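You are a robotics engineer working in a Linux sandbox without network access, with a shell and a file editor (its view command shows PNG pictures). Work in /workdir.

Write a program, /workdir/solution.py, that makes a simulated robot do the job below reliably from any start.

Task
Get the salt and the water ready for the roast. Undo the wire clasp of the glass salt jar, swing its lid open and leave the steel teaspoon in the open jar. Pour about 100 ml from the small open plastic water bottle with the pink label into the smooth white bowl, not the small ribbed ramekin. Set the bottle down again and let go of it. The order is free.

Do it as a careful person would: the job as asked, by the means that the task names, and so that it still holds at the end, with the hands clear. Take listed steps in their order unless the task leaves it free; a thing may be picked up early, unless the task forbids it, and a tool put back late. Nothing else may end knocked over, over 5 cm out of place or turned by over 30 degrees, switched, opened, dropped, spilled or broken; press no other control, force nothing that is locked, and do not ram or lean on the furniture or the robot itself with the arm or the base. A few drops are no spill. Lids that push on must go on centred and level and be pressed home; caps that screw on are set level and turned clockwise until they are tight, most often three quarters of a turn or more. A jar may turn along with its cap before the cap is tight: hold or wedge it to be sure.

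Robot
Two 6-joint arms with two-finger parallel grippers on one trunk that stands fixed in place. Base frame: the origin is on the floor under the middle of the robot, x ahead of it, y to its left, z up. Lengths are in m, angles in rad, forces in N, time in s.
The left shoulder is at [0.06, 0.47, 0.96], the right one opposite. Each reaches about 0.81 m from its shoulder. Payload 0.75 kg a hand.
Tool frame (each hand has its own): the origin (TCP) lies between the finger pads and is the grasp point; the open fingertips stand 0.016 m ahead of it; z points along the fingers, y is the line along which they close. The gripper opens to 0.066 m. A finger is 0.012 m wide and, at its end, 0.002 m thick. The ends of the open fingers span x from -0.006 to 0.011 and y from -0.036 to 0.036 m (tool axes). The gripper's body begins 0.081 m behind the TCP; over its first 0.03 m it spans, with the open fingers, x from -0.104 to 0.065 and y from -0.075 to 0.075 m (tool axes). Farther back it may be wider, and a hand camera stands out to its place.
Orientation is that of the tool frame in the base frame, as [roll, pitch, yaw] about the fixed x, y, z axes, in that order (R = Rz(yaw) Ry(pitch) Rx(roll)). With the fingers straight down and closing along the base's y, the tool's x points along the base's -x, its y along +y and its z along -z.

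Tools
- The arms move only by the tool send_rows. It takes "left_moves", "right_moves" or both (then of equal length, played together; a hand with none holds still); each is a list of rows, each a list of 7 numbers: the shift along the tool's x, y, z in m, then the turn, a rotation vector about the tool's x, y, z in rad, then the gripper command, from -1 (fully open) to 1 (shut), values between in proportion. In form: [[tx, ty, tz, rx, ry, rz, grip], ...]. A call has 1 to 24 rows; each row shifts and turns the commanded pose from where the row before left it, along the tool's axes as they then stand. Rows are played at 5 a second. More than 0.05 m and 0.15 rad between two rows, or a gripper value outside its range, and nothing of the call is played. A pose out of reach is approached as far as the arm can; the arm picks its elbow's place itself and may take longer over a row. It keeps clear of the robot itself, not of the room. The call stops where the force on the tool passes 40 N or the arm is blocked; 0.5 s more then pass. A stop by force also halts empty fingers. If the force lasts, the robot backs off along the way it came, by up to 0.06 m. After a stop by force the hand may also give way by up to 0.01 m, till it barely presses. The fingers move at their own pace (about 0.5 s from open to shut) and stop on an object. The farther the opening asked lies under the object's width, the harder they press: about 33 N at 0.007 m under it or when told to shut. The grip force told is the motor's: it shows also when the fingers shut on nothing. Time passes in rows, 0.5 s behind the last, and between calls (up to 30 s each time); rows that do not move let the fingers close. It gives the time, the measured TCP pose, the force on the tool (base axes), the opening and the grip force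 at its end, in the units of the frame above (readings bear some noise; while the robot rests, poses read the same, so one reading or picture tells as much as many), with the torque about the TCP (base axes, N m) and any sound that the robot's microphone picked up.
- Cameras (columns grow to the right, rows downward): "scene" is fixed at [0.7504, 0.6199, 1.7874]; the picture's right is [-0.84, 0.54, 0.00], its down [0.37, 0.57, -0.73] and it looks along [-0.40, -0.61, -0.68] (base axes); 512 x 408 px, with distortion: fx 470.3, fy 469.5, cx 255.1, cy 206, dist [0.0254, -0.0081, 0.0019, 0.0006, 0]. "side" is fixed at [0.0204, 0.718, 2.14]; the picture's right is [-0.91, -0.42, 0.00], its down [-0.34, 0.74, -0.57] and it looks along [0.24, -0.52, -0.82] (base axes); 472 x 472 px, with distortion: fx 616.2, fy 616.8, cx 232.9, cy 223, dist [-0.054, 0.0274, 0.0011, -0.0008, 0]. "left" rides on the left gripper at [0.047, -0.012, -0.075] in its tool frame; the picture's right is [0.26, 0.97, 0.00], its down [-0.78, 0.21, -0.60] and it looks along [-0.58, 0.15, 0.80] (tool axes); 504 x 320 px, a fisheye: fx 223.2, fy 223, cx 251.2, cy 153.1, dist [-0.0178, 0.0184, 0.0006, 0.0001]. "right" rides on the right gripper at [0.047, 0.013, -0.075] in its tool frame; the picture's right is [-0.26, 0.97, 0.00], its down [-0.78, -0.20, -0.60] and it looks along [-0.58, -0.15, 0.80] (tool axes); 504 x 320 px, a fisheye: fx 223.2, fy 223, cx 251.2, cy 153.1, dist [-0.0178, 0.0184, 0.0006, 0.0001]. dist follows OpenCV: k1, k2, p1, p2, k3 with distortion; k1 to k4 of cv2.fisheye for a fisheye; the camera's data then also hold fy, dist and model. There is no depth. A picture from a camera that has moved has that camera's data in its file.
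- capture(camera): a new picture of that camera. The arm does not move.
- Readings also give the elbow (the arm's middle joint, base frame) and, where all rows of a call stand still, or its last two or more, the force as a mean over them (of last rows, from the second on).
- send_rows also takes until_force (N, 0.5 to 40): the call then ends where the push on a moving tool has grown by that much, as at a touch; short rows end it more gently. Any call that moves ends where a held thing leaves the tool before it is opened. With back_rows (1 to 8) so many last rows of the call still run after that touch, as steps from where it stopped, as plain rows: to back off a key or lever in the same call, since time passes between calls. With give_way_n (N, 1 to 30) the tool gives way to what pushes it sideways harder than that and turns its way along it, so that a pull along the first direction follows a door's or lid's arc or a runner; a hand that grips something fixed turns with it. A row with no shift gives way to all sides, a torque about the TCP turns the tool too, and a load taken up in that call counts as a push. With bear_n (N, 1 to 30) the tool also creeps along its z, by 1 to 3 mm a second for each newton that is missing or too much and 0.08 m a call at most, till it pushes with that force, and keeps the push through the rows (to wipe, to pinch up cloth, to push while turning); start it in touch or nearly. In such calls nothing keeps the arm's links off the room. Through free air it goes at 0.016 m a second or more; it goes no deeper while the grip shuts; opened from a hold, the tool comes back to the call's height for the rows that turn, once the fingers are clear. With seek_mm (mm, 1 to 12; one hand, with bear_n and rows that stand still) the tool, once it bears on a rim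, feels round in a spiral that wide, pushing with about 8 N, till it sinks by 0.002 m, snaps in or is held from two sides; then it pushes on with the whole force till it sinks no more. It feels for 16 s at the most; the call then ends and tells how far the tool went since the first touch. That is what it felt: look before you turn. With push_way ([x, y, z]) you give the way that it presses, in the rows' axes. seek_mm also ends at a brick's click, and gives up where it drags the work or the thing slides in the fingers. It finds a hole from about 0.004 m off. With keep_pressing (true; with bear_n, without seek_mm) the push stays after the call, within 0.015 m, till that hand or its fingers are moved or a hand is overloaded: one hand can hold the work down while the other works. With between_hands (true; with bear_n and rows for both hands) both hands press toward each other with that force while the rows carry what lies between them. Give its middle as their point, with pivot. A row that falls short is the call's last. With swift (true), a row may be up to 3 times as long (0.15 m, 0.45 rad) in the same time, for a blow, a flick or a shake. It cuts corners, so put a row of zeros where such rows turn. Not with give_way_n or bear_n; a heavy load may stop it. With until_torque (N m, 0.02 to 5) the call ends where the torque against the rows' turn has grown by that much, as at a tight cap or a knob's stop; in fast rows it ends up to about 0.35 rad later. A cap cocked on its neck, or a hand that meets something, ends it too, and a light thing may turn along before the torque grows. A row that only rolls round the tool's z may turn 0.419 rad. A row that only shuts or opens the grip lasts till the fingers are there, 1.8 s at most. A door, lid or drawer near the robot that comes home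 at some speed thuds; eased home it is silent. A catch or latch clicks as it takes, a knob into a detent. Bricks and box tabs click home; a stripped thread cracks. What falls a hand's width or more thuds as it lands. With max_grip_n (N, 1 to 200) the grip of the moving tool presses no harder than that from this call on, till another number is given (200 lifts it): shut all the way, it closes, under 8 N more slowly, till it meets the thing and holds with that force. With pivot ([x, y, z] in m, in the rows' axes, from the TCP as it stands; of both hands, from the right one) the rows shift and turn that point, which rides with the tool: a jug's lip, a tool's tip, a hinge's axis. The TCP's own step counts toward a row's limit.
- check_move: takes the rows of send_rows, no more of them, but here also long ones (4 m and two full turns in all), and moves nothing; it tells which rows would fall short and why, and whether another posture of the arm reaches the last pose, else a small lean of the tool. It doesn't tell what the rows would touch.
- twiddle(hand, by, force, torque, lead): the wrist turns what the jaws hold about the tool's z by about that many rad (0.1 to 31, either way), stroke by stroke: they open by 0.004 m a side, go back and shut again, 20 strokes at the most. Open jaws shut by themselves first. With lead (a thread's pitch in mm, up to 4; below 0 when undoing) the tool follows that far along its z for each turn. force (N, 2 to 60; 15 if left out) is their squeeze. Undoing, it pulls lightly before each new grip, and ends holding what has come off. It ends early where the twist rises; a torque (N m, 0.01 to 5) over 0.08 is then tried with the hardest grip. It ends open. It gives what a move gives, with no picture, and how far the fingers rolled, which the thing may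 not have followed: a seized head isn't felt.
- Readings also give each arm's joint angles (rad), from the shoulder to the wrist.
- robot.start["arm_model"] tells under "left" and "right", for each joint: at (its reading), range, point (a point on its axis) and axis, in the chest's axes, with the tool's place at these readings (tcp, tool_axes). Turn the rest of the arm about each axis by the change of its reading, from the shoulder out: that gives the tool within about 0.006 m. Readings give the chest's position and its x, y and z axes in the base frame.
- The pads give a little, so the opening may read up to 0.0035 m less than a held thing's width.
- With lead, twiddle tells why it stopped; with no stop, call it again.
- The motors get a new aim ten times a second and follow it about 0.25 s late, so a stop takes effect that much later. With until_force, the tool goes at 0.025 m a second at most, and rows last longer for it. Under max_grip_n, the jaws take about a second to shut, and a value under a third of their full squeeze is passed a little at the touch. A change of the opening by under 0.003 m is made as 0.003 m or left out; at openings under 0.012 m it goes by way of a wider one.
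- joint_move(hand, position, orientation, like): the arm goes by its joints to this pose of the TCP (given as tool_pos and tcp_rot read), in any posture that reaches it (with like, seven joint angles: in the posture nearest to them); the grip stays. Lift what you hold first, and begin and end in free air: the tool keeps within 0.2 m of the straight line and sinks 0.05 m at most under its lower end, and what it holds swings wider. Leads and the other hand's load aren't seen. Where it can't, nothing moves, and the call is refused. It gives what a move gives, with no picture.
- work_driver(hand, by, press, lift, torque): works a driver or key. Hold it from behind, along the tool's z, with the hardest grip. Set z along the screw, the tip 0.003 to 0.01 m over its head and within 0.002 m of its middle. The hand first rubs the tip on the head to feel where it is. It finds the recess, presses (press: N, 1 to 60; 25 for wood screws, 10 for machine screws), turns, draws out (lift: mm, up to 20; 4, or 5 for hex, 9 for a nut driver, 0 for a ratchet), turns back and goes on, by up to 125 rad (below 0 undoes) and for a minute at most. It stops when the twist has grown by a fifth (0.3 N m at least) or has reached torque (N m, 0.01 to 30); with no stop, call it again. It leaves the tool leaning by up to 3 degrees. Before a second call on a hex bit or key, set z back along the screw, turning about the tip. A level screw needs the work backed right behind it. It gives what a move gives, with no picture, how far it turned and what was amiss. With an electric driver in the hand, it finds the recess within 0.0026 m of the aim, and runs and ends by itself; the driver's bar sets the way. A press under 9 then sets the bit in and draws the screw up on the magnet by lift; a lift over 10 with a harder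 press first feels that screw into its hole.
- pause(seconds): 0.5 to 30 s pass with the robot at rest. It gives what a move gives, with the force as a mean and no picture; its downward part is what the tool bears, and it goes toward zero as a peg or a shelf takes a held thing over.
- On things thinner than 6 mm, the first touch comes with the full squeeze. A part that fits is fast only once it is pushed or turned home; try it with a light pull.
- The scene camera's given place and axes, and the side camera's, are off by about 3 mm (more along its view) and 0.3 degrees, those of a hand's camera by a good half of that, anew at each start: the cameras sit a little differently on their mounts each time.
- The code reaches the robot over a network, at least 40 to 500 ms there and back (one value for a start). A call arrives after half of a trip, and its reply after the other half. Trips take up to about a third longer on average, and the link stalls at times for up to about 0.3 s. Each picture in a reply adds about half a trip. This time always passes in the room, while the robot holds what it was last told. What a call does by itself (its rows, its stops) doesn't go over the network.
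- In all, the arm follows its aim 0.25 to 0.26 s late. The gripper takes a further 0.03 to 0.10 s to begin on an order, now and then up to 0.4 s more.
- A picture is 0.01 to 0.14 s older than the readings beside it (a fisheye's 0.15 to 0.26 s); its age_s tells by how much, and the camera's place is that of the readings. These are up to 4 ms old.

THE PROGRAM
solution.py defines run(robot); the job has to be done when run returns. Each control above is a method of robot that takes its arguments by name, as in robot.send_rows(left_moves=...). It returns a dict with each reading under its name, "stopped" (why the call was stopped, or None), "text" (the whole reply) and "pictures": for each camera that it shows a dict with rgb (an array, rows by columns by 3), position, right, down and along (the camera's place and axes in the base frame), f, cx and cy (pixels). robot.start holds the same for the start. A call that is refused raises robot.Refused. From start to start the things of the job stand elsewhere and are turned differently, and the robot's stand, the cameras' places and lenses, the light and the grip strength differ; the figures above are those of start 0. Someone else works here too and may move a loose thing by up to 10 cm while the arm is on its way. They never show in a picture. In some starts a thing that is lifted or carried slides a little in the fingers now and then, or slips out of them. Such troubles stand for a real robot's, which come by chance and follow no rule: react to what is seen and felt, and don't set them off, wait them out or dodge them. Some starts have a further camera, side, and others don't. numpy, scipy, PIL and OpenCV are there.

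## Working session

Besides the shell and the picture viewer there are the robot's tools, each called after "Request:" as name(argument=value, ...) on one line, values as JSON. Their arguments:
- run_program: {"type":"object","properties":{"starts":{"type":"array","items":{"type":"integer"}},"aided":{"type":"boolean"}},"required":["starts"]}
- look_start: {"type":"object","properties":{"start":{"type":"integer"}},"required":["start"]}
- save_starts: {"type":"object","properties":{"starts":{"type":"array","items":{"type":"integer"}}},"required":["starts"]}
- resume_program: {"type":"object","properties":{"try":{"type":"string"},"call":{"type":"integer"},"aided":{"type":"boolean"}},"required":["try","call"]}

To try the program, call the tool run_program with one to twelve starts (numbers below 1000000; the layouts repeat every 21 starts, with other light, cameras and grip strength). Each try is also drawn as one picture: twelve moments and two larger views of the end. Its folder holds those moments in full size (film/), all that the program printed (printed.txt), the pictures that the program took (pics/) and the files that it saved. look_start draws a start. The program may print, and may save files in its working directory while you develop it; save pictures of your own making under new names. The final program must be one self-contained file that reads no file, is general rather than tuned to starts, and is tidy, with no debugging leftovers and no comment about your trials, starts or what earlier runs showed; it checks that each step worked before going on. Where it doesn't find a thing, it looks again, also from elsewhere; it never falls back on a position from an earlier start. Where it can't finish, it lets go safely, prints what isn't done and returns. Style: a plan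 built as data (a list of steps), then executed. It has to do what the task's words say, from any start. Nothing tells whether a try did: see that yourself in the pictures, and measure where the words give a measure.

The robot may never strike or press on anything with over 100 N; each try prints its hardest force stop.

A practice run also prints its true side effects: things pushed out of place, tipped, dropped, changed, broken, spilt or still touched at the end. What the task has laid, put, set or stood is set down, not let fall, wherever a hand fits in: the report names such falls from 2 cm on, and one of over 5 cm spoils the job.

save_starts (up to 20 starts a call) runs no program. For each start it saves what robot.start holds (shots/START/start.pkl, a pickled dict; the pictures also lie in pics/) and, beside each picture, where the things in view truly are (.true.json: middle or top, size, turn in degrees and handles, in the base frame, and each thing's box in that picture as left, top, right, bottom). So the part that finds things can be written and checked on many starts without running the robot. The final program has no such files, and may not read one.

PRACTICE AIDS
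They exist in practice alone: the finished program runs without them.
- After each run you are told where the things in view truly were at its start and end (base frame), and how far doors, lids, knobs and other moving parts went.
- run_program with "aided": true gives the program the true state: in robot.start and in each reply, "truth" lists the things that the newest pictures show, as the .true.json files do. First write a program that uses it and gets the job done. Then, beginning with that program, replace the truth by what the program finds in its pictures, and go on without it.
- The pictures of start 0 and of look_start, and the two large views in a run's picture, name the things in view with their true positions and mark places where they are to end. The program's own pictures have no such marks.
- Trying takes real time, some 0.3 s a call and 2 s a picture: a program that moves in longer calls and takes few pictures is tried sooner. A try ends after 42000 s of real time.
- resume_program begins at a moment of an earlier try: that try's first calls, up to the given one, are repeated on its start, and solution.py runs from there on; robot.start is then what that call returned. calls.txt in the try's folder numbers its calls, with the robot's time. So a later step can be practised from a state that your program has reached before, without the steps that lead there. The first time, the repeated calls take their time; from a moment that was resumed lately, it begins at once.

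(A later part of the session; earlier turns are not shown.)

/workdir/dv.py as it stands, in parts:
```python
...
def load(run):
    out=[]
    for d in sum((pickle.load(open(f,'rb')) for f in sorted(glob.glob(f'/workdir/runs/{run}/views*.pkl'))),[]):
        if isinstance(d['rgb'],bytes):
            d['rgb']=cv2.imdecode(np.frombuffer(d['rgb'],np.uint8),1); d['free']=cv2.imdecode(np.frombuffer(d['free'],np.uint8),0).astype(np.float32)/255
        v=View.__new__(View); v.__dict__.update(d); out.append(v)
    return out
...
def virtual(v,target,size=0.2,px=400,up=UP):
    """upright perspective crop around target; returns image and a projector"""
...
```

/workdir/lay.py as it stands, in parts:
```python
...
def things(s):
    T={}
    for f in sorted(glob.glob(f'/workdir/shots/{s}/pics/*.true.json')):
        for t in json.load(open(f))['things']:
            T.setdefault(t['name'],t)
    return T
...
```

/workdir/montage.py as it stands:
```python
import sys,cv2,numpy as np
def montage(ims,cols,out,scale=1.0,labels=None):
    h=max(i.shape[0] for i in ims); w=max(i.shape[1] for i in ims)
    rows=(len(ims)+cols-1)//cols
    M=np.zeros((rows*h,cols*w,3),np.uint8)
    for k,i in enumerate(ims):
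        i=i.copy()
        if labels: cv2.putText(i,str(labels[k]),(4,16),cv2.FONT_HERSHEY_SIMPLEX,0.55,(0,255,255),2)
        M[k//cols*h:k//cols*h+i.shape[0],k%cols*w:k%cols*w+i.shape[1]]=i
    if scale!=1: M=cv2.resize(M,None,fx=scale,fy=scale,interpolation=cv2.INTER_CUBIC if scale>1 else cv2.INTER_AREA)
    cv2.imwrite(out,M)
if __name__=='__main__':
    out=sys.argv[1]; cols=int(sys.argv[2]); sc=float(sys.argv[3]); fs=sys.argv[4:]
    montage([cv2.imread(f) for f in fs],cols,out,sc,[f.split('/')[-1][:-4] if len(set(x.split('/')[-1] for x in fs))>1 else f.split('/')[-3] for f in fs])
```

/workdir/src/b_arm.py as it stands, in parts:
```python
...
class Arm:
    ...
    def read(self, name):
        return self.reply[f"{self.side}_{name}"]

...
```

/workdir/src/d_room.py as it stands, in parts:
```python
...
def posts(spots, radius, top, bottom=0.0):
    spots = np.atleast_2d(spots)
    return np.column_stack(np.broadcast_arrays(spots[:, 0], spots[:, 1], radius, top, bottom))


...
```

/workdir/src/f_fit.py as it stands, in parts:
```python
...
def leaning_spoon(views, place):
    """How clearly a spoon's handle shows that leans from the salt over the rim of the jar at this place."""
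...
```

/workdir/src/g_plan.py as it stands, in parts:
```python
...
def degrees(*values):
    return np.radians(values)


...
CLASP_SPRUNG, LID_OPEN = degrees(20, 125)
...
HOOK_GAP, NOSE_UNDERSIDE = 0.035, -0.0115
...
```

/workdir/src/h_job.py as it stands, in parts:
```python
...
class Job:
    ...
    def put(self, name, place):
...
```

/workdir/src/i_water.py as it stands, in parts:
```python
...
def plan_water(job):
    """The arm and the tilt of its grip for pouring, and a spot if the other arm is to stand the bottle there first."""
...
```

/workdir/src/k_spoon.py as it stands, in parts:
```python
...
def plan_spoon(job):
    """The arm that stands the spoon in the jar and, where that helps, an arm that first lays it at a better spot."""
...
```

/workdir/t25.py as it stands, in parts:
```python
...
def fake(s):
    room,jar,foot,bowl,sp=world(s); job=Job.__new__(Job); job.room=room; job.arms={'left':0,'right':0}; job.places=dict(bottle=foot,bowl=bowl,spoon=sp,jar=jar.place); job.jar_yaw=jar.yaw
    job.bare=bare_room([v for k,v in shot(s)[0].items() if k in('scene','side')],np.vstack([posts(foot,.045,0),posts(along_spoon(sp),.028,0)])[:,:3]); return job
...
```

```bash
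cd /workdir && cat src/d_room.py; cat t23.py; cat t69.py; cat t59.py
```

```text
# ---------------------------------------------------------------- keeping clear of things

# Balls (x, y, z, radius) in tool axes that cover the hand, and spots on one finger from its pad outward.
HAND_BALLS = np.array([[-0.082, 0, -0.105, 0.03], [-0.045, 0, -0.118, 0.022], [0.047, 0, -0.082, 0.024],
                       [0.012, 0.058, -0.085, 0.026], [0.012, -0.058, -0.085, 0.026],
                       [0.012, 0.025, -0.09, 0.03], [0.012, -0.025, -0.09, 0.03],
                       [0, 0, -0.12, 0.034], [0, 0, -0.16, 0.034], [0, 0, -0.2, 0.042]])
FINGER_BALLS = np.array([[x, y, 0.016 - d, 0] for d in (0, 0.008, 0.018, 0.03, 0.045, 0.065)
                         for x, y in ((-0.001 - 0.36 * d, 0), (0.0095 + 0.19 * d, 0),
                                      (-0.001 - 0.15 * d, 0.002 + 0.36 * d), (0.0095 + 0.19 * d, 0.002 + 0.36 * d))])
FINGERTIP = np.array([0.004, 0.0, 0.016])
EYE = np.array([0.0474, 0.0, -0.0757])
BETWEEN_FINGERS, PAST_FINGERTIPS = 0.72, 0.17  # angles to the fingers at which the camera sees freely
NO_BALLS, NO_POSTS = np.zeros((0, 4)), np.zeros((0, 5))
BACK_ROW = 0.79  # tall things stand beyond this x
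ANY = -1.0  # for a thing that the fingers are meant to meet
PARKED = np.array([0.0, -0.75, 1.75, 0.0, 1.75, 0.0])


def posts(spots, radius, top, bottom=0.0):
    spots = np.atleast_2d(spots)
    return np.column_stack(np.broadcast_arrays(spots[:, 0], spots[:, 1], radius, top, bottom))


def placed(balls, p, axes):
    """Balls given in tool axes, at one or many tool poses."""
    centres = p[..., None, :] + balls[:, :3] @ np.swapaxes(axes, -1, -2)
    return np.concatenate([centres, np.broadcast_to(balls[:, 3:], (*centres.shape[:-1], 1))], -1)


def finger_balls(gap):
    one = FINGER_BALLS + [0, gap / 2, 0, 0]
    return np.vstack([one, one * [1, -1, 1, 1]])


def apart(balls, things):
    """The least room between any of the balls and any of the posts near them."""
    spots = balls.reshape(-1, 4)[:, :2]
    things = things[(np.maximum(spots.min(0) - things[:, :2], things[:, :2] - spots.max(0)).max(1) < things[:, 2] + 0.11)]
    b = balls[..., None, :]
    aside = np.hypot(b[..., 0] - things[:, 0], b[..., 1] - things[:, 1]) - things[:, 2]
    above = np.maximum(b[..., 2] - things[:, 3], things[:, 4] - b[..., 2])
    room = np.hypot(np.maximum(aside, 0), np.maximum(above, 0)) + np.minimum(np.maximum(aside, above), 0)
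    return (room - b[..., 3]).min((-1, -2), initial=1.0)


def burden(q, mass):
    """A cost for reaching so far out that the shoulder may not lift the arm and this mass from rest."""
    reach = [(p - SHOULDER["left"]) @ heading(q[0]) for p in links("left", q)[:3]]
    moment = 9.81 * np.dot([0.825, 0.91, 0.41 + mass], reach)
    return 3 * max(moment - 10.6, 0) ** 2


def strain(path, mass):
    """How awkward a way of the arm is: near a straight wrist or elbow, the ends of its joints or of its strength."""
    q = np.array(path)
    wrist, elbow = np.abs(q[:, 4]).min(), q[:, 2].min()
    ends = np.minimum(q - JOINT_LOW, JOINT_HIGH - q)[:, [0, 1, 3, 4, 5]].min()
    if wrist < 0.2 or elbow < 0.42 or q[:, 2].max() > 2.75 or ends < 0.06 or np.ptp(np.sign(q[:, 4])):
        return np.inf
    return (2 * max(0.4 - wrist, 0) + 1.5 * max(1.0 - elbow, 0) + 15 * max(0.75 - elbow, 0) ** 2
            + 2 * max(0.2 - ends, 0) + burden(q[q[:, 2].argmin()], mass))


def stops_between(side, start, goal, scattered):
    """Postures that a way from start to goal might lead through, with so many more scattered round each end."""
    stops, chance = [PARKED], np.random.default_rng(0)
    for end in (start, goal):
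        p, axes = forward(side, end)
        home = unit((SHOULDER[side] - p) * [1, 1, 0])
        for up, back in itertools.product((0.05, 0.12, 0.22), (0.0, 0.08, 0.18)):
            stops += postures(side, p + up * UP + back * home, axes, 0.05)
        stops += [end - [0, by, 0, 0, 0, 0] for by in (0.15, 0.45)]
        stops += list(end + chance.normal([0, -0.2, 0.1, 0, 0, 0], [0.25, 0.2, 0.2, 0.3, 0.3, 0.2], (scattered, 6)))
    for midway, by in itertools.product(np.linspace(start, goal, 5)[1:-1], (0.1, 0.25, 0.5)):
        stops.append(midway - [0, by, 0, 0, 0, 0])
    return np.clip(stops, JOINT_LOW + [0.05, 0.05, 0.4, 0.05, 0.05, 0.05], JOINT_HIGH - 0.05)


def shortest_way(lengths, free):
    """The stops after stop 0 on the way to stop 1, over legs that are free, or None."""
    while True:
        total, onward = dijkstra(lengths, indices=1, return_predecessors=True)
        if np.isinf(total[0]):
            return None
        way = [0]
        while way[-1] != 1:
            way.append(onward[way[-1]])
        blocked = next((leg for leg in zip(way, way[1:]) if not free(*sorted(leg))), None)
        if blocked is None:
            return way[1:]
        lengths[blocked] = lengths[blocked[::-1]] = 0


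class Room:
    """What stands on the counter, each thing as upright posts (x, y, radius, top, bottom)."""

    def __init__(self):
        self.things = {"counter": posts((0, 0), 9.0, TABLE), "back row": posts((BACK_ROW + 50, 0), 50.0, 2.0)}

    def clearance(self, side, path, gap=WIDEST, load=NO_BALLS, touch=()):
        """The arm's least room at each posture. touch tells how near fingers and load may come to some things."""
        elbow, wrist, p, axes = map(np.array, zip(*(links(side, q) for q in path)))
        forearm = np.insert(np.linspace(elbow, wrist, 7, axis=1)[:, :-1], 3, 0.036, -1)
        body = np.concatenate([forearm, placed(HAND_BALLS, p, axes)], 1)
        ends = placed(np.vstack([finger_balls(gap), load]), p, axes)
        other = posts(SHOULDER[side] * [1, -1, 1] + [0.08, 0, 0], 0.17, 2.0)
        room = apart(body, np.vstack([other, *self.things.values()]))
        room = np.minimum(room, apart(ends, np.vstack([v for k, v in self.things.items() if k not in touch])))
        for name in touch:
            if touch[name] > ANY:
                room = np.where(apart(ends, self.things[name]) < touch[name], -1.0, room)
        return room

    def judge(self, side, poses, mass=0.0, **hand):
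        """The cost of the best way of the arm through these poses, and its postures there."""
        best = np.inf, None
        if not postures(side, *poses[-1]):
            return best
        for q in postures(side, *poses[0]):
            path = [q]
            for pose in poses[1:]:
                q = posture_near(side, *pose, path[-1])
                if q is None or np.abs(q - path[-1]).max() > 1.2:
                    break
                path.append(q)
            else:
                cost = strain(path, mass)
                if cost < best[0]:
                    room = self.clearance(side, path, **hand).min()
                    cost += 50 * max(0.025 - room, 0) if room > 0.008 else np.inf
                    best = min(best, (cost, path), key=lambda way: way[0])
        return best

    def route(self, side, start, goal, upright=None, **hand):
        """Postures to swing through from start to goal. upright is a tool direction to keep pointing up."""
        ends = np.array([start, goal])
        at_ends = self.clearance(side, ends, **hand)

        def free(path):
            """Near its ends a way may be as tight as they are."""
            if upright is not None and min((forward(side, q)[1] @ upright)[2] for q in path) < 0.75:
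                return False
            eased = at_ends - 0.003 + 0.03 * np.abs(path[:, None] - ends).max(-1)
            return (self.clearance(side, path, **hand) >= np.minimum(eased.min(1), margin)).all()

        def free_leg(a, b):
            return free(np.linspace(stops[a], stops[b], 3 + int(np.abs((stops[b] - stops[a]) / LONGEST_SWING).max() * 16)))

        for margin, scattered in ((0.03, 0), (0.018, 40), (0.01, 80)):
            stops = np.array([start, goal, *(q for q in stops_between(side, start, goal, scattered) if free(q[None]))])
            tips = np.array([forward(side, q)[0] for q in stops])
            lengths = (np.abs((stops[:, None] - stops) / LONGEST_SWING).max(-1) + 0.2
                       + (10 if "load" in hand else 2) * np.linalg.norm(tips[:, None] - tips, axis=-1)
                       + 8 * np.maximum(1.0 - stops[:, 2], 0))
            way = shortest_way(lengths, functools.cache(free_leg))
            if way:
                return stops[way]
        raise Trouble(f"the {side} arm has no free way to where it is needed")

    def viewpoint(self, side, like, target, distance, elevation, azimuth, **hand):
        """A posture from which the hand's camera sees the target, from about that direction."""
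        options = []
        for turn, drop, roll in itertools.product(np.radians([0, 20, -20, 45, -45, 75, -75]),
                                                  np.radians([0, 12, -12, 25, 40]), np.radians(range(-180, 180, 30))):
            gaze = tilted(azimuth + turn + np.pi, np.pi / 2 - min(elevation - drop, np.pi / 2), roll)
            axes = gaze @ rot_y(PAST_FINGERTIPS if hand else BETWEEN_FINGERS)
            options += [(abs(turn) * np.cos(elevation) + abs(drop) + 0.04 * np.abs(q - like).sum() + max(1 - q[2], 0), q)
                        for q in postures(side, target - distance * gaze[:, 2] - axes @ EYE, axes, 0.08)
                        if abs(q[4]) > 0.15 and q[2] > 0.35]
        options.sort(key=lambda option: option[0])
        return next((q for _, q in options if self.clearance(side, [q], **hand)[0] > 0.025), None)


from dv import *
from lay import things
import time
#tray_posts([v for v in load(RUNS[k]) if v.tag in('survey','parked')]) for k in (0,1)]
#(t),t[:,0].min(),t[:,0].max(),t[:,1].max()) for t in TR])
def world(s):
    T=things(s); room=Room(); V,d=shot(s); room.things['tray']=tray_posts([V[k] for k in('scene','side') if k in V])
    jar=Jar(at_height(T['salt jar']['centre'],1.036),np.radians(T['salt jar']['yaw']-90)); foot=at_height(T['water bottle']['centre'],.89); bowl=at_height(T['white bowl']['centre'],BOWL_TOP)
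    sp=np.r_[T['teaspoon']['centre'][:2],.89,np.radians(T['teaspoon']['yaw'])]
    jar.furnish(room,0,0); room.things['bottle']=bottle_posts(foot); room.things['bowl']=posts(bowl,BOWL_RADIUS,BOWL_TOP)
    return room,jar,foot,bowl,sp
def f(p,n=4): return '  -  '+' '*(5*n) if p.path is None else '%4.1f '%p.cost+''.join('%5.0f'%np.degrees(x) for x in np.atleast_1d(p.how)[:n])
if __name__=='__main__':
  for s in range(21):
    room,jar,foot,bowl,sp=world(s); t=time.time(); out='%2d'%s
    def best(fn,n=4,k=0):
        P={side:fn(side) for side in('left','right')}; b=min(P,key=lambda s:P[s].cost); o='left' if b=='right' else 'right'
        return ' | %s '%b[0]+f(P[b]._replace(how=P[b].how and P[b].how[k:]),n)+' (%.1f)'%P[o].cost
    out+=best(lambda side:plan_spread(room,side,jar),3)
    out+=best(lambda side:plan_sweep(room,side,jar,.75),4,1)
    jar.furnish(room,CLASP_DOWN,0)
    out+=best(lambda side:plan_hook(room,side,jar))
    jar.furnish(room,CLASP_DOWN,LID_OPEN)
    out+=best(lambda side:plan_pinch(room,side,sp,jar),3)
    print(out,'%.1fs'%(time.time()-t),flush=True)
from t23 import *
room,jar0,foot,bowl,sp=world(19)
for turn in(0,-8):
  jar=Jar(jar0.place,jar0.yaw+np.radians(turn)); jar.furnish(room,.3,0)
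  for end in(90,75,60,45):
    p=cheapest([(((lean + 0.15) / 0.8) ** 2 + 0.3 * slant**2, (.12, lean, slant, roll, np.radians(end)))
                     for lean in degrees(*range(-30, 71, 10)) for slant in degrees(*range(-80, 81, 10))
                     for roll in degrees(0, -90, 90, 180)],
                    lambda how: room.judge('right', sweep_poses(jar, *how), gap=0.0, touch={**AT_THE_JAR, "jar": 0.001}))
    print(turn,end,f(p,5),flush=True)
from t25 import *
for s in map(int,sys.argv[1:]):
    job=fake(s); job.clasp,job.lid=CLASP_DOWN,LID_OPEN; job.put('jar',job.places['jar']); job.arm=type('A',(),dict(side='left')); t=time.time(); p=plan_spoon(job)
    room,sp=job.room,job.places['spoon']
    def d(q): return '-' if q.path is None else '%.1f %s %.3f e%.2f'%(q.cost,np.degrees(q.how[:3]).round(),q.how[3],q.path[1][2])
    out='%2d %.2f %s %s | '%(s,p.cost,p.how[:2] if p.how else None,p.how[2] if p.how else None)
    if p.how:
        side,helper,spot=p.how
        q=plan_pinch(room,side,sp if spot is None else spot,then_standing(room,side,job.jar)); out+=d(q)
        st=plan_stand(room,side,job.jar,spoon_in_hand(q.how[0],*q.how[2:])); out+=' stand %.1f short %s'%(st.cost,st.how and st.how[3])
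        if helper: out+=' | first '+d(plan_pinch(room,helper,sp,then_laying(room,helper,spot)))
    out+=' | bare '+' ; '.join(d(plan_pinch(room,a,sp,lambda h:0)) for a in('left','right'))
    print(out,'%.0fs'%(time.time()-t),flush=True)
```

```bash
cd /workdir && cat t25.py | head -30; cat > t73.py <<'EOF'
from t25 import *
for s in map(int,sys.argv[1:]):
    job=fake(s); job.arm=type('A',(),dict(side='left')); t=time.time()
    def w(p): return '-' if p.path is None else '%.2f %s %.0f %s'%(p.cost,p.how[0],np.degrees(p.how[1]),None if p.how[2] is None else p.how[2][:2])
    out='%2d first: '%s+w(plan_water(job))
    def best(fn): return min(fn(job.room,side,job.jar).cost for side in('left','right'))
    def jarcosts():
        job.clasp,job.lid=0,0; job.put('jar',job.places['jar']); a=best(plan_spread); b=best(functools.partial(plan_sweep,begin=.3))
        job.clasp=CLASP_DOWN; job.put('jar',job.places['jar']); c=best(functools.partial(plan_hook,gap=HOOK_GAP))
        job.lid=LID_OPEN; job.put('jar',job.places['jar']); d=plan_spoon(job).cost
        return ' %.1f %.1f %.1f %.1f'%(a,b,c,d)
    jc=jarcosts()
    job.room.things["spoon"] = posts(job.places["jar"], 0.06, job.places["jar"][2] + 0.025)
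    out+=' | last: '+w(plan_water(job))+' | jar'+jc
    out+=' | d jar-bottle %.3f jar-bowl %.3f'%tuple(np.linalg.norm((job.places['jar']-job.places[k])[:2]) for k in('bottle','bowl'))
    print(out,'%.0fs'%(time.time()-t),flush=True)
EOF
(timeout 550 python3 t73.py 0 1 2 3 4 5 6 7 8 9 10 > a.txt 2>&1 &) ; timeout 550 python3 t73.py 11 12 13 14 15 16 17 18 19 20 > b.txt 2>&1; sleep 5; cat a.txt b.txt | cut -c1-200
```

```text
from t23 import *
def M(q,m):
    return 9.81*np.dot([.825,.91,.41+m],[(p-SHOULDER['left'])@heading(q[0]) for p in links('left',q)[:3]])
def fake(s):
    room,jar,foot,bowl,sp=world(s); job=Job.__new__(Job); job.room=room; job.arms={'left':0,'right':0}; job.places=dict(bottle=foot,bowl=bowl,spoon=sp,jar=jar.place); job.jar_yaw=jar.yaw
    job.bare=bare_room([v for k,v in shot(s)[0].items() if k in('scene','side')],np.vstack([posts(foot,.045,0),posts(along_spoon(sp),.028,0)])[:,:3]); return job
def info(p,m): return '%.1f M%.1f e%.2f'%(p.cost,max(M(q,m) for q in p.path),min(q[2] for q in p.path))
if __name__=='__main__':
  for s in map(int,sys.argv[1:]):
    job=fake(s); t=time.time(); p=plan_water(job); out='%2d %.1f '%(s,p.cost)
    if p.path:
        side,tilt,spot=p.how; out+='%s %.0f %s | '%(side,np.degrees(tilt),'' if spot is None else spot[:2])
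        out+=' | '.join(info(plan_bottle(job.room,a,np.array(x),held_at(b)),.2) for a,b,*x in p.path)+' | pour '+info(plan_pour(job.room,side,job.places['bowl'],held_at(tilt)),.2)
    print(out,'%.1fs'%(time.time()-t),flush=True)
 0 first: 1.58 right 76 None | last: 4.11 right 64 [0.48 0.04] | jar 0.6 0.1 0.2 0.3 | d jar-bottle 0.336 jar-bowl 0.313 24s
 1 first: 3.46 right 70 [0.52 0.06] | last: 4.63 right 76 [0.5 0.1] | jar 0.9 0.1 1.3 2.6 | d jar-bottle 0.226 jar-bowl 0.238 24s
 2 first: 2.15 right 70 [0.46 0.1 ] | last: - | jar 2.9 0.3 0.1 5.1 | d jar-bottle 0.285 jar-bowl 0.224 27s
 3 first: 0.73 left 70 None | last: 0.73 left 70 None | jar 2.4 0.2 0.4 0.1 | d jar-bottle 0.360 jar-bowl 0.229 7s
 4 first: 0.60 left 70 None | last: 1.81 left 76 None | jar 2.5 0.2 1.7 1.8 | d jar-bottle 0.342 jar-bowl 0.173 19s
 5 first: 0.71 left 70 None | last: 0.71 left 70 None | jar 1.5 0.1 0.1 1.7 | d jar-bottle 0.229 jar-bowl 0.371 25s
 6 first: 0.71 left 70 None | last: 0.71 left 70 None | jar 1.3 0.1 0.7 1.7 | d jar-bottle 0.365 jar-bowl 0.253 19s
 7 first: 0.51 left 76 None | last: 0.51 left 76 None | jar 1.8 0.2 0.6 1.8 | d jar-bottle 0.373 jar-bowl 0.201 25s
 8 first: 0.94 left 70 None | last: 0.94 left 70 None | jar 1.7 0.1 0.2 0.2 | d jar-bottle 0.291 jar-bowl 0.345 4s
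 9 first: 0.47 left 70 None | last: 0.75 left 70 None | jar 2.0 0.2 0.6 0.1 | d jar-bottle 0.304 jar-bowl 0.195 5s
11 first: 1.62 right 70 [0.4  0.14] | last: 5.99 right 76 [0.4  0.14] | jar 0.6 0.1 0.4 2.9 | d jar-bottle 0.286 jar-bowl 0.269 31s
12 first: 0.84 left 70 None | last: 0.84 left 70 None | jar 2.6 0.1 0.5 0.6 | d jar-bottle 0.303 jar-bowl 0.236 6s
13 first: 1.76 right 76 [0.4  0.02] | last: 4.63 right 76 [0.4  0.02] | jar 0.6 0.1 0.2 1.5 | d jar-bottle 0.346 jar-bowl 0.301 28s
14 first: 0.48 left 70 None | last: 0.48 left 70 None | jar 1.5 0.1 0.1 0.5 | d jar-bottle 0.337 jar-bowl 0.238 9s
15 first: 0.49 left 76 None | last: 0.49 left 76 None | jar 1.1 0.2 0.2 1.0 | d jar-bottle 0.159 jar-bowl 0.342 9s
16 first: 1.71 right 70 [0.4  0.14] | last: - | jar 0.6 0.1 0.2 2.1 | d jar-bottle 0.300 jar-bowl 0.179 23s
17 first: 0.52 left 70 None | last: 0.52 left 70 None | jar 3.0 0.7 1.0 1.5 | d jar-bottle 0.252 jar-bowl 0.191 23s
18 first: 1.59 right 76 [0.4  0.14] | last: 1.85 right 70 [0.4  0.12] | jar 1.7 0.2 0.0 1.2 | d jar-bottle 0.352 jar-bowl 0.290 18s
19 first: 0.61 left 70 None | last: 0.61 left 70 None | jar 11.4 inf inf 3.0 | d jar-bottle 0.378 jar-bowl 0.151 23s
20 first: 0.62 left 70 None | last: 0.62 left 70 None | jar 0.8 0.1 0.2 1.4 | d jar-bottle 0.327 jar-bowl 0.324 12s
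```

```bash
cd /workdir && for r in runs/0{27,28,32,33,34}_*; do echo -n "${r#runs/}: "; grep -E "locate spoon|spoon at hand|leaning" $r/notes.txt | sed -E 's/^[0-9]+ v[0-9]+ t[0-9]+ //; s/locate spoon \[[^]]*\]/L/; s/spoon at hand \[[^]]*\] ([0-9.]+).*/H \1/; s/leaning/lean/' | tr '\n' '|' | cut -c1-260; echo; done | grep -v '^$'; ls -l runs/0{27,28,32,33,34}_*/views*.pkl | awk '{print $9}' | cut -d/ -f2 | uniq | tr '\n' ' '; grep -n "def change" -B1 -A12 src/*.py | cut -d- -f3- | head -40; grep -n "def find_spoon" -A28 src/*.py | cut -d- -f3-; grep -n "def fit_spoon" -B22 -A14 src/f_fit.py | cut -d- -f2-
```

```text
027_start22: L 0.322|H 0.533|L 0.398|H 0.466|L 0.401|H 0.469|L 0.412|H 0.429|L 0.395|H 0.446|lean 0.181|
027_start26: L 0.296|H 0.448|lean 0.210|
027_start29: L 0.349|H 0.462|L 0.284|H 0.455|lean 0.220|
027_start32: L 0.345|H 0.289|lean 0.197|
028_start43: L 0.340|H 0.501|L 0.381|H 0.429|lean 0.306|
028_start44: L 0.285|H 0.343|L 0.260|H 0.262|lean 0.192|
028_start46: L 0.316|H 0.464|lean 0.253|
028_start53: L 0.346|H 0.448|lean 0.218|
028_start55: L 0.323|H 0.405|lean 0.167|
028_start60: L 0.362|H 0.426|L 0.330|H 0.383|lean 0.205|
032_start124: L 0.331|H 0.470|lean 0.234|
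032_start42: L 0.342|H 0.427|lean 0.198|
032_start45: L 0.357|H 0.493|L 0.365|H 0.482|L 0.336|H 0.441|lean 0.194|
032_start47: L 0.278|H 0.419|lean 0.213|
032_start48: L 0.353|H 0.270|L 0.323|H 0.406|lean 0.269|
032_start49: L 0.293|H 0.373|lean 0.144|lean 0.157|
032_start50: L 0.386|H 0.500|lean 0.217|
032_start51: L 0.254|H 0.418|lean 0.267|
033_start103: L 0.347|H 0.457|lean 0.196|
033_start52: L 0.330|H 0.412|lean 0.239|
033_start54: L 0.288|H 0.405|lean 0.226|
033_start56: L 0.301|H 0.107|L 0.075|L 0.294|H 0.371|lean 0.229|
033_start57: L 0.327|H 0.092|L 0.106|L 0.311|H 0.287|lean 0.239|
033_start58: L 0.310|H 0.388|L 0.343|H 0.493|lean 0.250|
033_start59: L 0.279|H 0.481|L 0.356|H 0.370|lean 0.222|
033_start62: L 0.322|H 0.487|lean 0.273|
034_start145: 
034_start166: L 0.276|H 0.403|L 0.337|H 0.341|lean 0.137|lean 0.126|L 0.174|L 0.142|L 0.139|L 0.199|L 0.161|L 0.152|L 0.125|L 0.169|L 0.164|L 0.137|L 0.187|L 0.160|L 0.151|L 0.126|
034_start57: L 0.346|H 0.218|L 0.335|H 0.363|lean 0.219|
034_start59: L 0.269|H 0.290|L 0.366|H 0.381|lean 0.208|
034_start65: L 0.291|H 0.347|L 0.261|H 0.353|lean 0.141|lean 0.096|L 0.124|L 0.159|L 0.124|
034_start76: L 0.352|H 0.455|lean 0.154|lean 0.131|L 0.053|L 0.131|L 0.126|L 0.222|H 0.070|L 0.223|H 0.112|L 0.239|H 0.111|L 0.183|L 0.204|H 0.281|
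034_start145 034_start166 034_start57 034_start59 034_start65 034_start76 
src/f_fit.py:14:def change(view, one, other):
    """How much the colour differs between the points and their partners, from 0 to 1."""
    a, b = view.project(one), view.project(other)
    step = np.sqrt(sum((pick(c, a) - pick(c, b)) ** 2 for c in view.colours))
    return step / (step + 0.4) * (shown(view, a) & shown(view, b))


def streak(view, starts, ends, apart):
    """How well thin things show along these lines, against what lies so far apart on both sides."""
    line = np.linspace(starts, ends, 12, axis=-2)
    aside = apart * unit(np.cross((ends - starts)[..., None, :], view.p - line))
    return (np.minimum(change(view, line, line + aside), change(view, line, line - aside))
            - change(view, line + aside, line - aside) / 2).mean(-1)
src/e_find.py:100:def find_spoon(views, near=None, within=0.15):
    """The spoon's pose, and how clearly it shows."""
    def edges(view):
        slope = np.hypot(*np.gradient(blur(view.shade, 0.6)))
        return from_above(view, slope / (slope + 0.06), TABLE + 0.008)

    maps, weights = [], []
    for name in {v.name for v in views}:
        flat, seen = np.moveaxis(np.array([edges(v) for v in views if v.name == name]), 1, 0)[..., :SPOON_ROWS, :]
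        maps.append((flat * seen).sum(0) / np.maximum(seen.sum(0), 1))
        weights.append(np.sqrt(len(seen)))
    best = []
    for yaw in np.arange(48) * np.pi / 24:
        kernels = spoon_kernels(yaw)
        votes = [np.maximum(np.min([cv2.filter2D(m, -1, k) for k in kernels], 0), 0) for m in maps]
        total = np.zeros(GRID.shape[:2])
        total[:SPOON_ROWS] = np.average([0.8 * cv2.dilate(v, disc(13)) + 0.2 * v for v in votes], 0, weights)
        place, value = best_cell(total, near, within)
        best.append((np.r_[place, TABLE, yaw], value))
    return max(best, key=lambda b: b[1])


def tray_posts(views):
    """The roasting tray, known by its vegetables, as posts."""
    def votes(view):
        flat, seen = from_above(view, colourfulness(view), TABLE + 0.07)
        return blur(flat, 0.02 / CELL), seen
    labels, count = ndimage.label(pooled(views, votes) > 0.16)
    if not count:
    return fit(score, start, [reach, reach, reach / 4])


# The spoon: its pose is the spot on the counter under its middle, and the way that its bowl points.
# At these distances from its middle it has these half widths and heights.
SPOON = np.array([[-0.07, 0.004, 0.003], [-0.05, 0.0042, 0.004], [-0.02, 0.003, 0.01], [0.01, 0.0026, 0.012],
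                  [0.025, 0.0032, 0.011], [0.031, 0.0105, 0.011], [0.04, 0.0145, 0.009], [0.05, 0.0145, 0.009],
                  [0.06, 0.012, 0.009], [0.068, 0.004, 0.008], [0.07, 0.0, 0.008]])


def spoon_score(views, poses, apart):
    along = np.r_[np.linspace(-0.068, 0.024, 14), np.linspace(0.029, 0.066, 10)]
    width, height = (np.interp(along, SPOON[:, 0], SPOON[:, i]) for i in (1, 2))
    edge = np.column_stack([along, width, height])
    outward = unit(np.column_stack([-np.gradient(width, along), np.ones_like(along), np.zeros_like(along)]))
    edge = np.vstack([edge, edge * [1, -1, 1], *[SPOON[[0, -1]] * [1, 0, 1]] * 2])
    outward = np.vstack([outward, outward * [1, -1, 1], *[[[-1, 0, 0], [1, 0, 0]]] * 2])
    turns = np.swapaxes(rot(np.outer(poses[:, 3], UP)), 1, 2)
    inside, outside, beyond = (poses[:, None, :3] + (edge + k * apart * outward) @ turns for k in (-1, 1, 3))
    return np.mean([(change(v, inside, outside) - change(v, outside, beyond) / 2).mean(1) for v in views], 0)


167:def fit_spoon(views, start, reach=0.024):
    rough, _ = climb(lambda g: spoon_score(views, g, 0.0025), start, [reach, reach, 0, 0.15], (13, 13, 1, 7), 1)
    rough, _ = climb(lambda g: spoon_score(views, g, 0.0015), rough, [0.005, 0.005, 0.006, 0.05], 5, 2)
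    return climb(lambda g: spoon_score(views, g, 0.0008), rough, [0.002, 0.002, 0.002, 0.02], 5, 3)


def leaning_spoon(views, place):
    """How clearly a spoon's handle shows that leans from the salt over the rim of the jar at this place."""
    def score(g):
        rim = place + MOUTH + 0.037 * heading(g[:, 0])
        way = place + np.insert(g[:, 1:], 2, -0.12, 1) - rim
        line, edges = np.linspace(rim - 0.15 * way, rim + 0.45 * way, 16, axis=-2), []
        for view, side in itertools.product(views, (1, -1)):
            aside = side * unit(np.cross(way[:, None], view.p - line))
            on, beside, beyond = (line + k * aside for k in (0.0018, 0.0055, 0.0092))ls: cannot access 'runs/027_*/views*.pkl': No such file or directory
ls: cannot access 'runs/028_*/views*.pkl': No such file or directory
ls: cannot access 'runs/032_*/views*.pkl': No such file or directory
ls: cannot access 'runs/033_*/views*.pkl': No such file or directory
```

```bash
cd /workdir && cat > t74.py <<'EOF'
from dv import *
def cases(run):
    V=load(run); txt=open(f'runs/{run}/notes.txt').read()
    out=[]
    for m in re.finditer(r'\d+ v(\d+) t\d+ locate jar \[(.*?)\] .*\n(?:.*truth.*\n)*.* (leaning|lid \[)',txt):
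        n=int(m[1]); vs=[]
        while V[n-1].name in('left','right') and 'locate' in V[n-1].tag: vs.insert(0,V[n-1]); n-=1
        if vs and vs[0].truth['lid'][0]>100: out.append((m[3]=='leaning',np.array(m[2].split(),float),vs))
    return out
if __name__=='__main__':
    rows=[]
    for run in sys.argv[1:]:
        ims=[]
        for pos,place,vs in cases(run)[:2][::-1]:
            print(run,pos,len(vs),vs[0].truth['spoon']-np.r_[place,0,0],'%.3f'%leaning_spoon(vs,place))
            im=[virtual(v,place+[0,0,-.03],.12,200)[0] for v in vs[:4]]; ims+=im+[im[0]*0]*(4-len(im))
        rows.append(np.hstack(ims))
    cv2.imwrite('m.png',np.vstack(rows))
EOF
python3 t74.py 034_start166 034_start65 034_start76 034_start57 034_start59 2>&1 | tail -12 | cut -c1-200
```

```text
034_start166 True 4 [ -0.0049   0.0147  -0.054  -65.      70.    ] 0.140
034_start166 False 3 [-0.1649  0.098  -0.141  94.      0.    ] 0.305
034_start65 False 4 [-0.0813  0.4027 -0.14   90.     12.    ] 0.144
034_start65 False 3 [-0.08    0.0357 -0.139  93.      0.    ] 0.171
034_start76 False 4 [  0.1014   0.2344  -0.142  -46.       0.    ] 0.113
034_start76 False 4 [  0.0998   0.2281  -0.134  -46.       0.    ] 0.172
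034_start57 False 4 [ 0.1366  0.1367 -0.141  65.      0.    ] 0.137
034_start57 False 4 [ 0.1365  0.1369 -0.142  65.      0.    ] 0.115
034_start59 True 4 [-0.0078 -0.0191 -0.05   30.     69.    ] 0.207
034_start59 False 3 [ -0.0817   0.135   -0.139  148.       0.    ] 0.154
```

View /workdir/m.png

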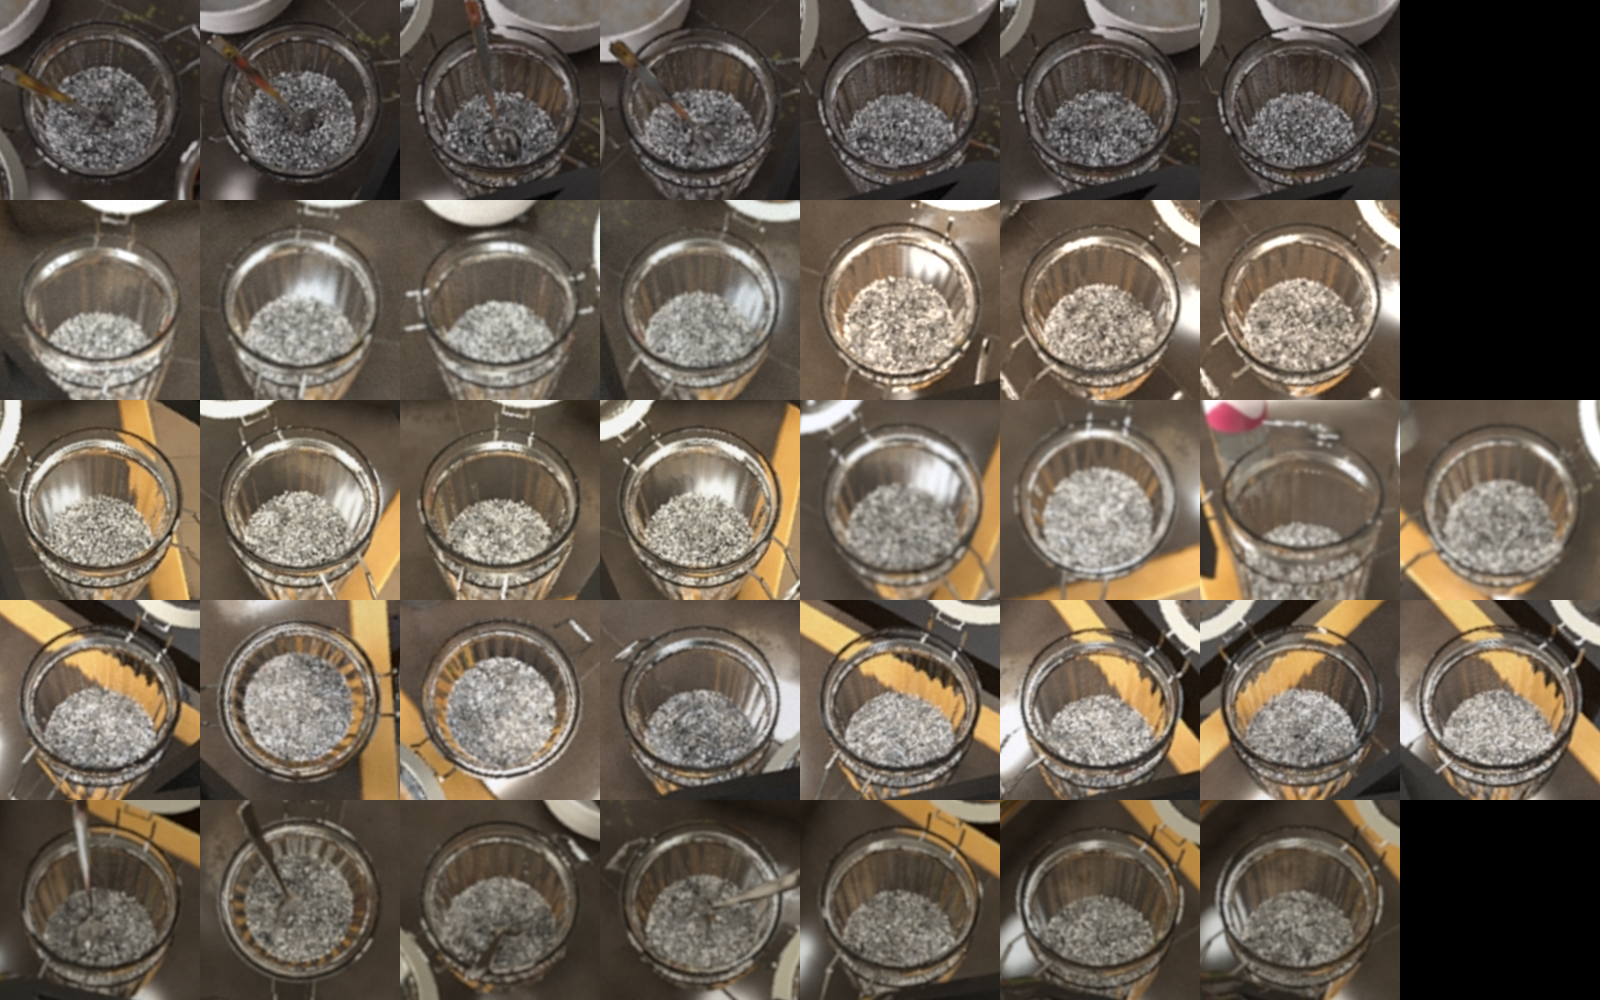

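```bash
cd /workdir && sed -n 1,32p src/f_fit.py; grep -n "class View" -A62 src/a_geom.py | cut -d- -f2-; cat x3.py
```

```text
# ---------------------------------------------------------------- fitting outlines in close views

def shown(view, pixels):
    return pick(view.free, pixels) > 0.9


def rise(view, image, high, low, half):
    """How much higher the image is at the points high than at their partners low, from -1 to 1."""
    a, b = view.project(high), view.project(low)
    step = pick(image, a) - pick(image, b)
    return step / (np.abs(step) + half) * (shown(view, a) & shown(view, b))


def change(view, one, other):
    """How much the colour differs between the points and their partners, from 0 to 1."""
    a, b = view.project(one), view.project(other)
    step = np.sqrt(sum((pick(c, a) - pick(c, b)) ** 2 for c in view.colours))
    return step / (step + 0.4) * (shown(view, a) & shown(view, b))


def streak(view, starts, ends, apart):
    """How well thin things show along these lines, against what lies so far apart on both sides."""
    line = np.linspace(starts, ends, 12, axis=-2)
    aside = apart * unit(np.cross((ends - starts)[..., None, :], view.p - line))
    return (np.minimum(change(view, line, line + aside), change(view, line, line - aside))
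            - change(view, line + aside, line - aside) / 2).mean(-1)


def fit(score, start, reach):
    """Climb with wide pairs of points first, then with close ones."""
    rough, _ = climb(lambda g: score(g, 0.002), start, reach, 9, 2)
    return climb(lambda g: score(g, 0.0008), rough, np.array(reach) / 8, 5, 4)
139:class View:
    """One picture with its lens and the place that it was taken from."""

    def __init__(self, picture, name, joints=None):
        self.name, self.joints, self.rgb = name, joints, np.asarray(picture["rgb"])
        u, _, vt = np.linalg.svd(np.column_stack([picture[k] for k in ("right", "down", "along")]))
        self.told = np.array(picture["position"], float), u @ vt
        self.p, self.axes = self.told
        self.fisheye = picture.get("model") == "fisheye"
        self.focus = np.array([picture["f"], picture.get("fy", picture["f"])], float)
        self.centre = np.array([picture["cx"], picture["cy"]], float)
        self.dist = np.array(picture.get("dist", np.zeros(5)), float)
        self.free = np.ones(self.rgb.shape[:2], np.uint8)

    def shade(self):
        """Brightness on a log scale, on which contrasts do not depend on the exposure."""
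        return np.log(self.rgb.mean(2, dtype=np.float32) + 15)

    def colours(self):
        return [np.log(self.rgb[..., i].astype(np.float32) + 15) for i in range(3)]

    def pink(self):
        r, g, b = np.moveaxis(blur(self.rgb.astype(np.float32), 0.6), -1, 0)
        return np.clip(np.minimum(r - g, 2.5 * (b - g)) / (r + 25) / 0.3, 0, 1)

    def wires(self):
        """Thin bright lines, from 0 to 1."""
        line = cv2.morphologyEx(blur(self.shade, 0.6), cv2.MORPH_TOPHAT, disc(7))
        return line / (line + 0.25)

    def _stretch(self, angle):
        return np.polyval([*self.dist[3::-1], 1.0], angle * angle)

    def project(self, points):
        v = (np.asarray(points, float) - self.p) @ self.axes
        if self.fisheye:
            r = np.hypot(v[..., 0], v[..., 1]) + 1e-12
            angle = np.minimum(np.arctan2(r, v[..., 2]), 1.6)
            return v[..., :2] * (angle * self._stretch(angle) / r)[..., None] * self.focus + self.centre
        x, y = (np.clip(v[..., i] / np.maximum(v[..., 2], 1e-6), -1.2, 1.2) for i in (0, 1))
        k1, k2, p1, p2, k3 = self.dist
        r2 = x * x + y * y
        gain = 1 + r2 * (k1 + r2 * (k2 + r2 * k3))
        return np.stack([x * gain + 2 * p1 * x * y + p2 * (r2 + 2 * x * x),
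                         y * gain + 2 * p2 * x * y + p1 * (r2 + 2 * y * y)], -1) * self.focus + self.centre

    def sights(self, pixels):
        """Unit rays through the pixels, in the camera's own axes."""
        m = (np.asarray(pixels, float) - self.centre) / self.focus
        if self.fisheye:
            angle = r = np.linalg.norm(m, axis=-1, keepdims=True) + 1e-12
            for _ in range(8):
                angle = r / self._stretch(angle)
            return np.concatenate([m * np.sin(angle) / r, np.cos(angle)], -1)
        m = cv2.undistortPoints(m.reshape(-1, 1, 2), np.eye(3), self.dist).reshape(m.shape)
        return unit(np.concatenate([m, np.ones_like(m[..., :1])], -1))

    def rays(self, pixels):
        return self.sights(pixels) @ self.axes.T
PLAN=PLAN[:1]+PLAN[2:]
```

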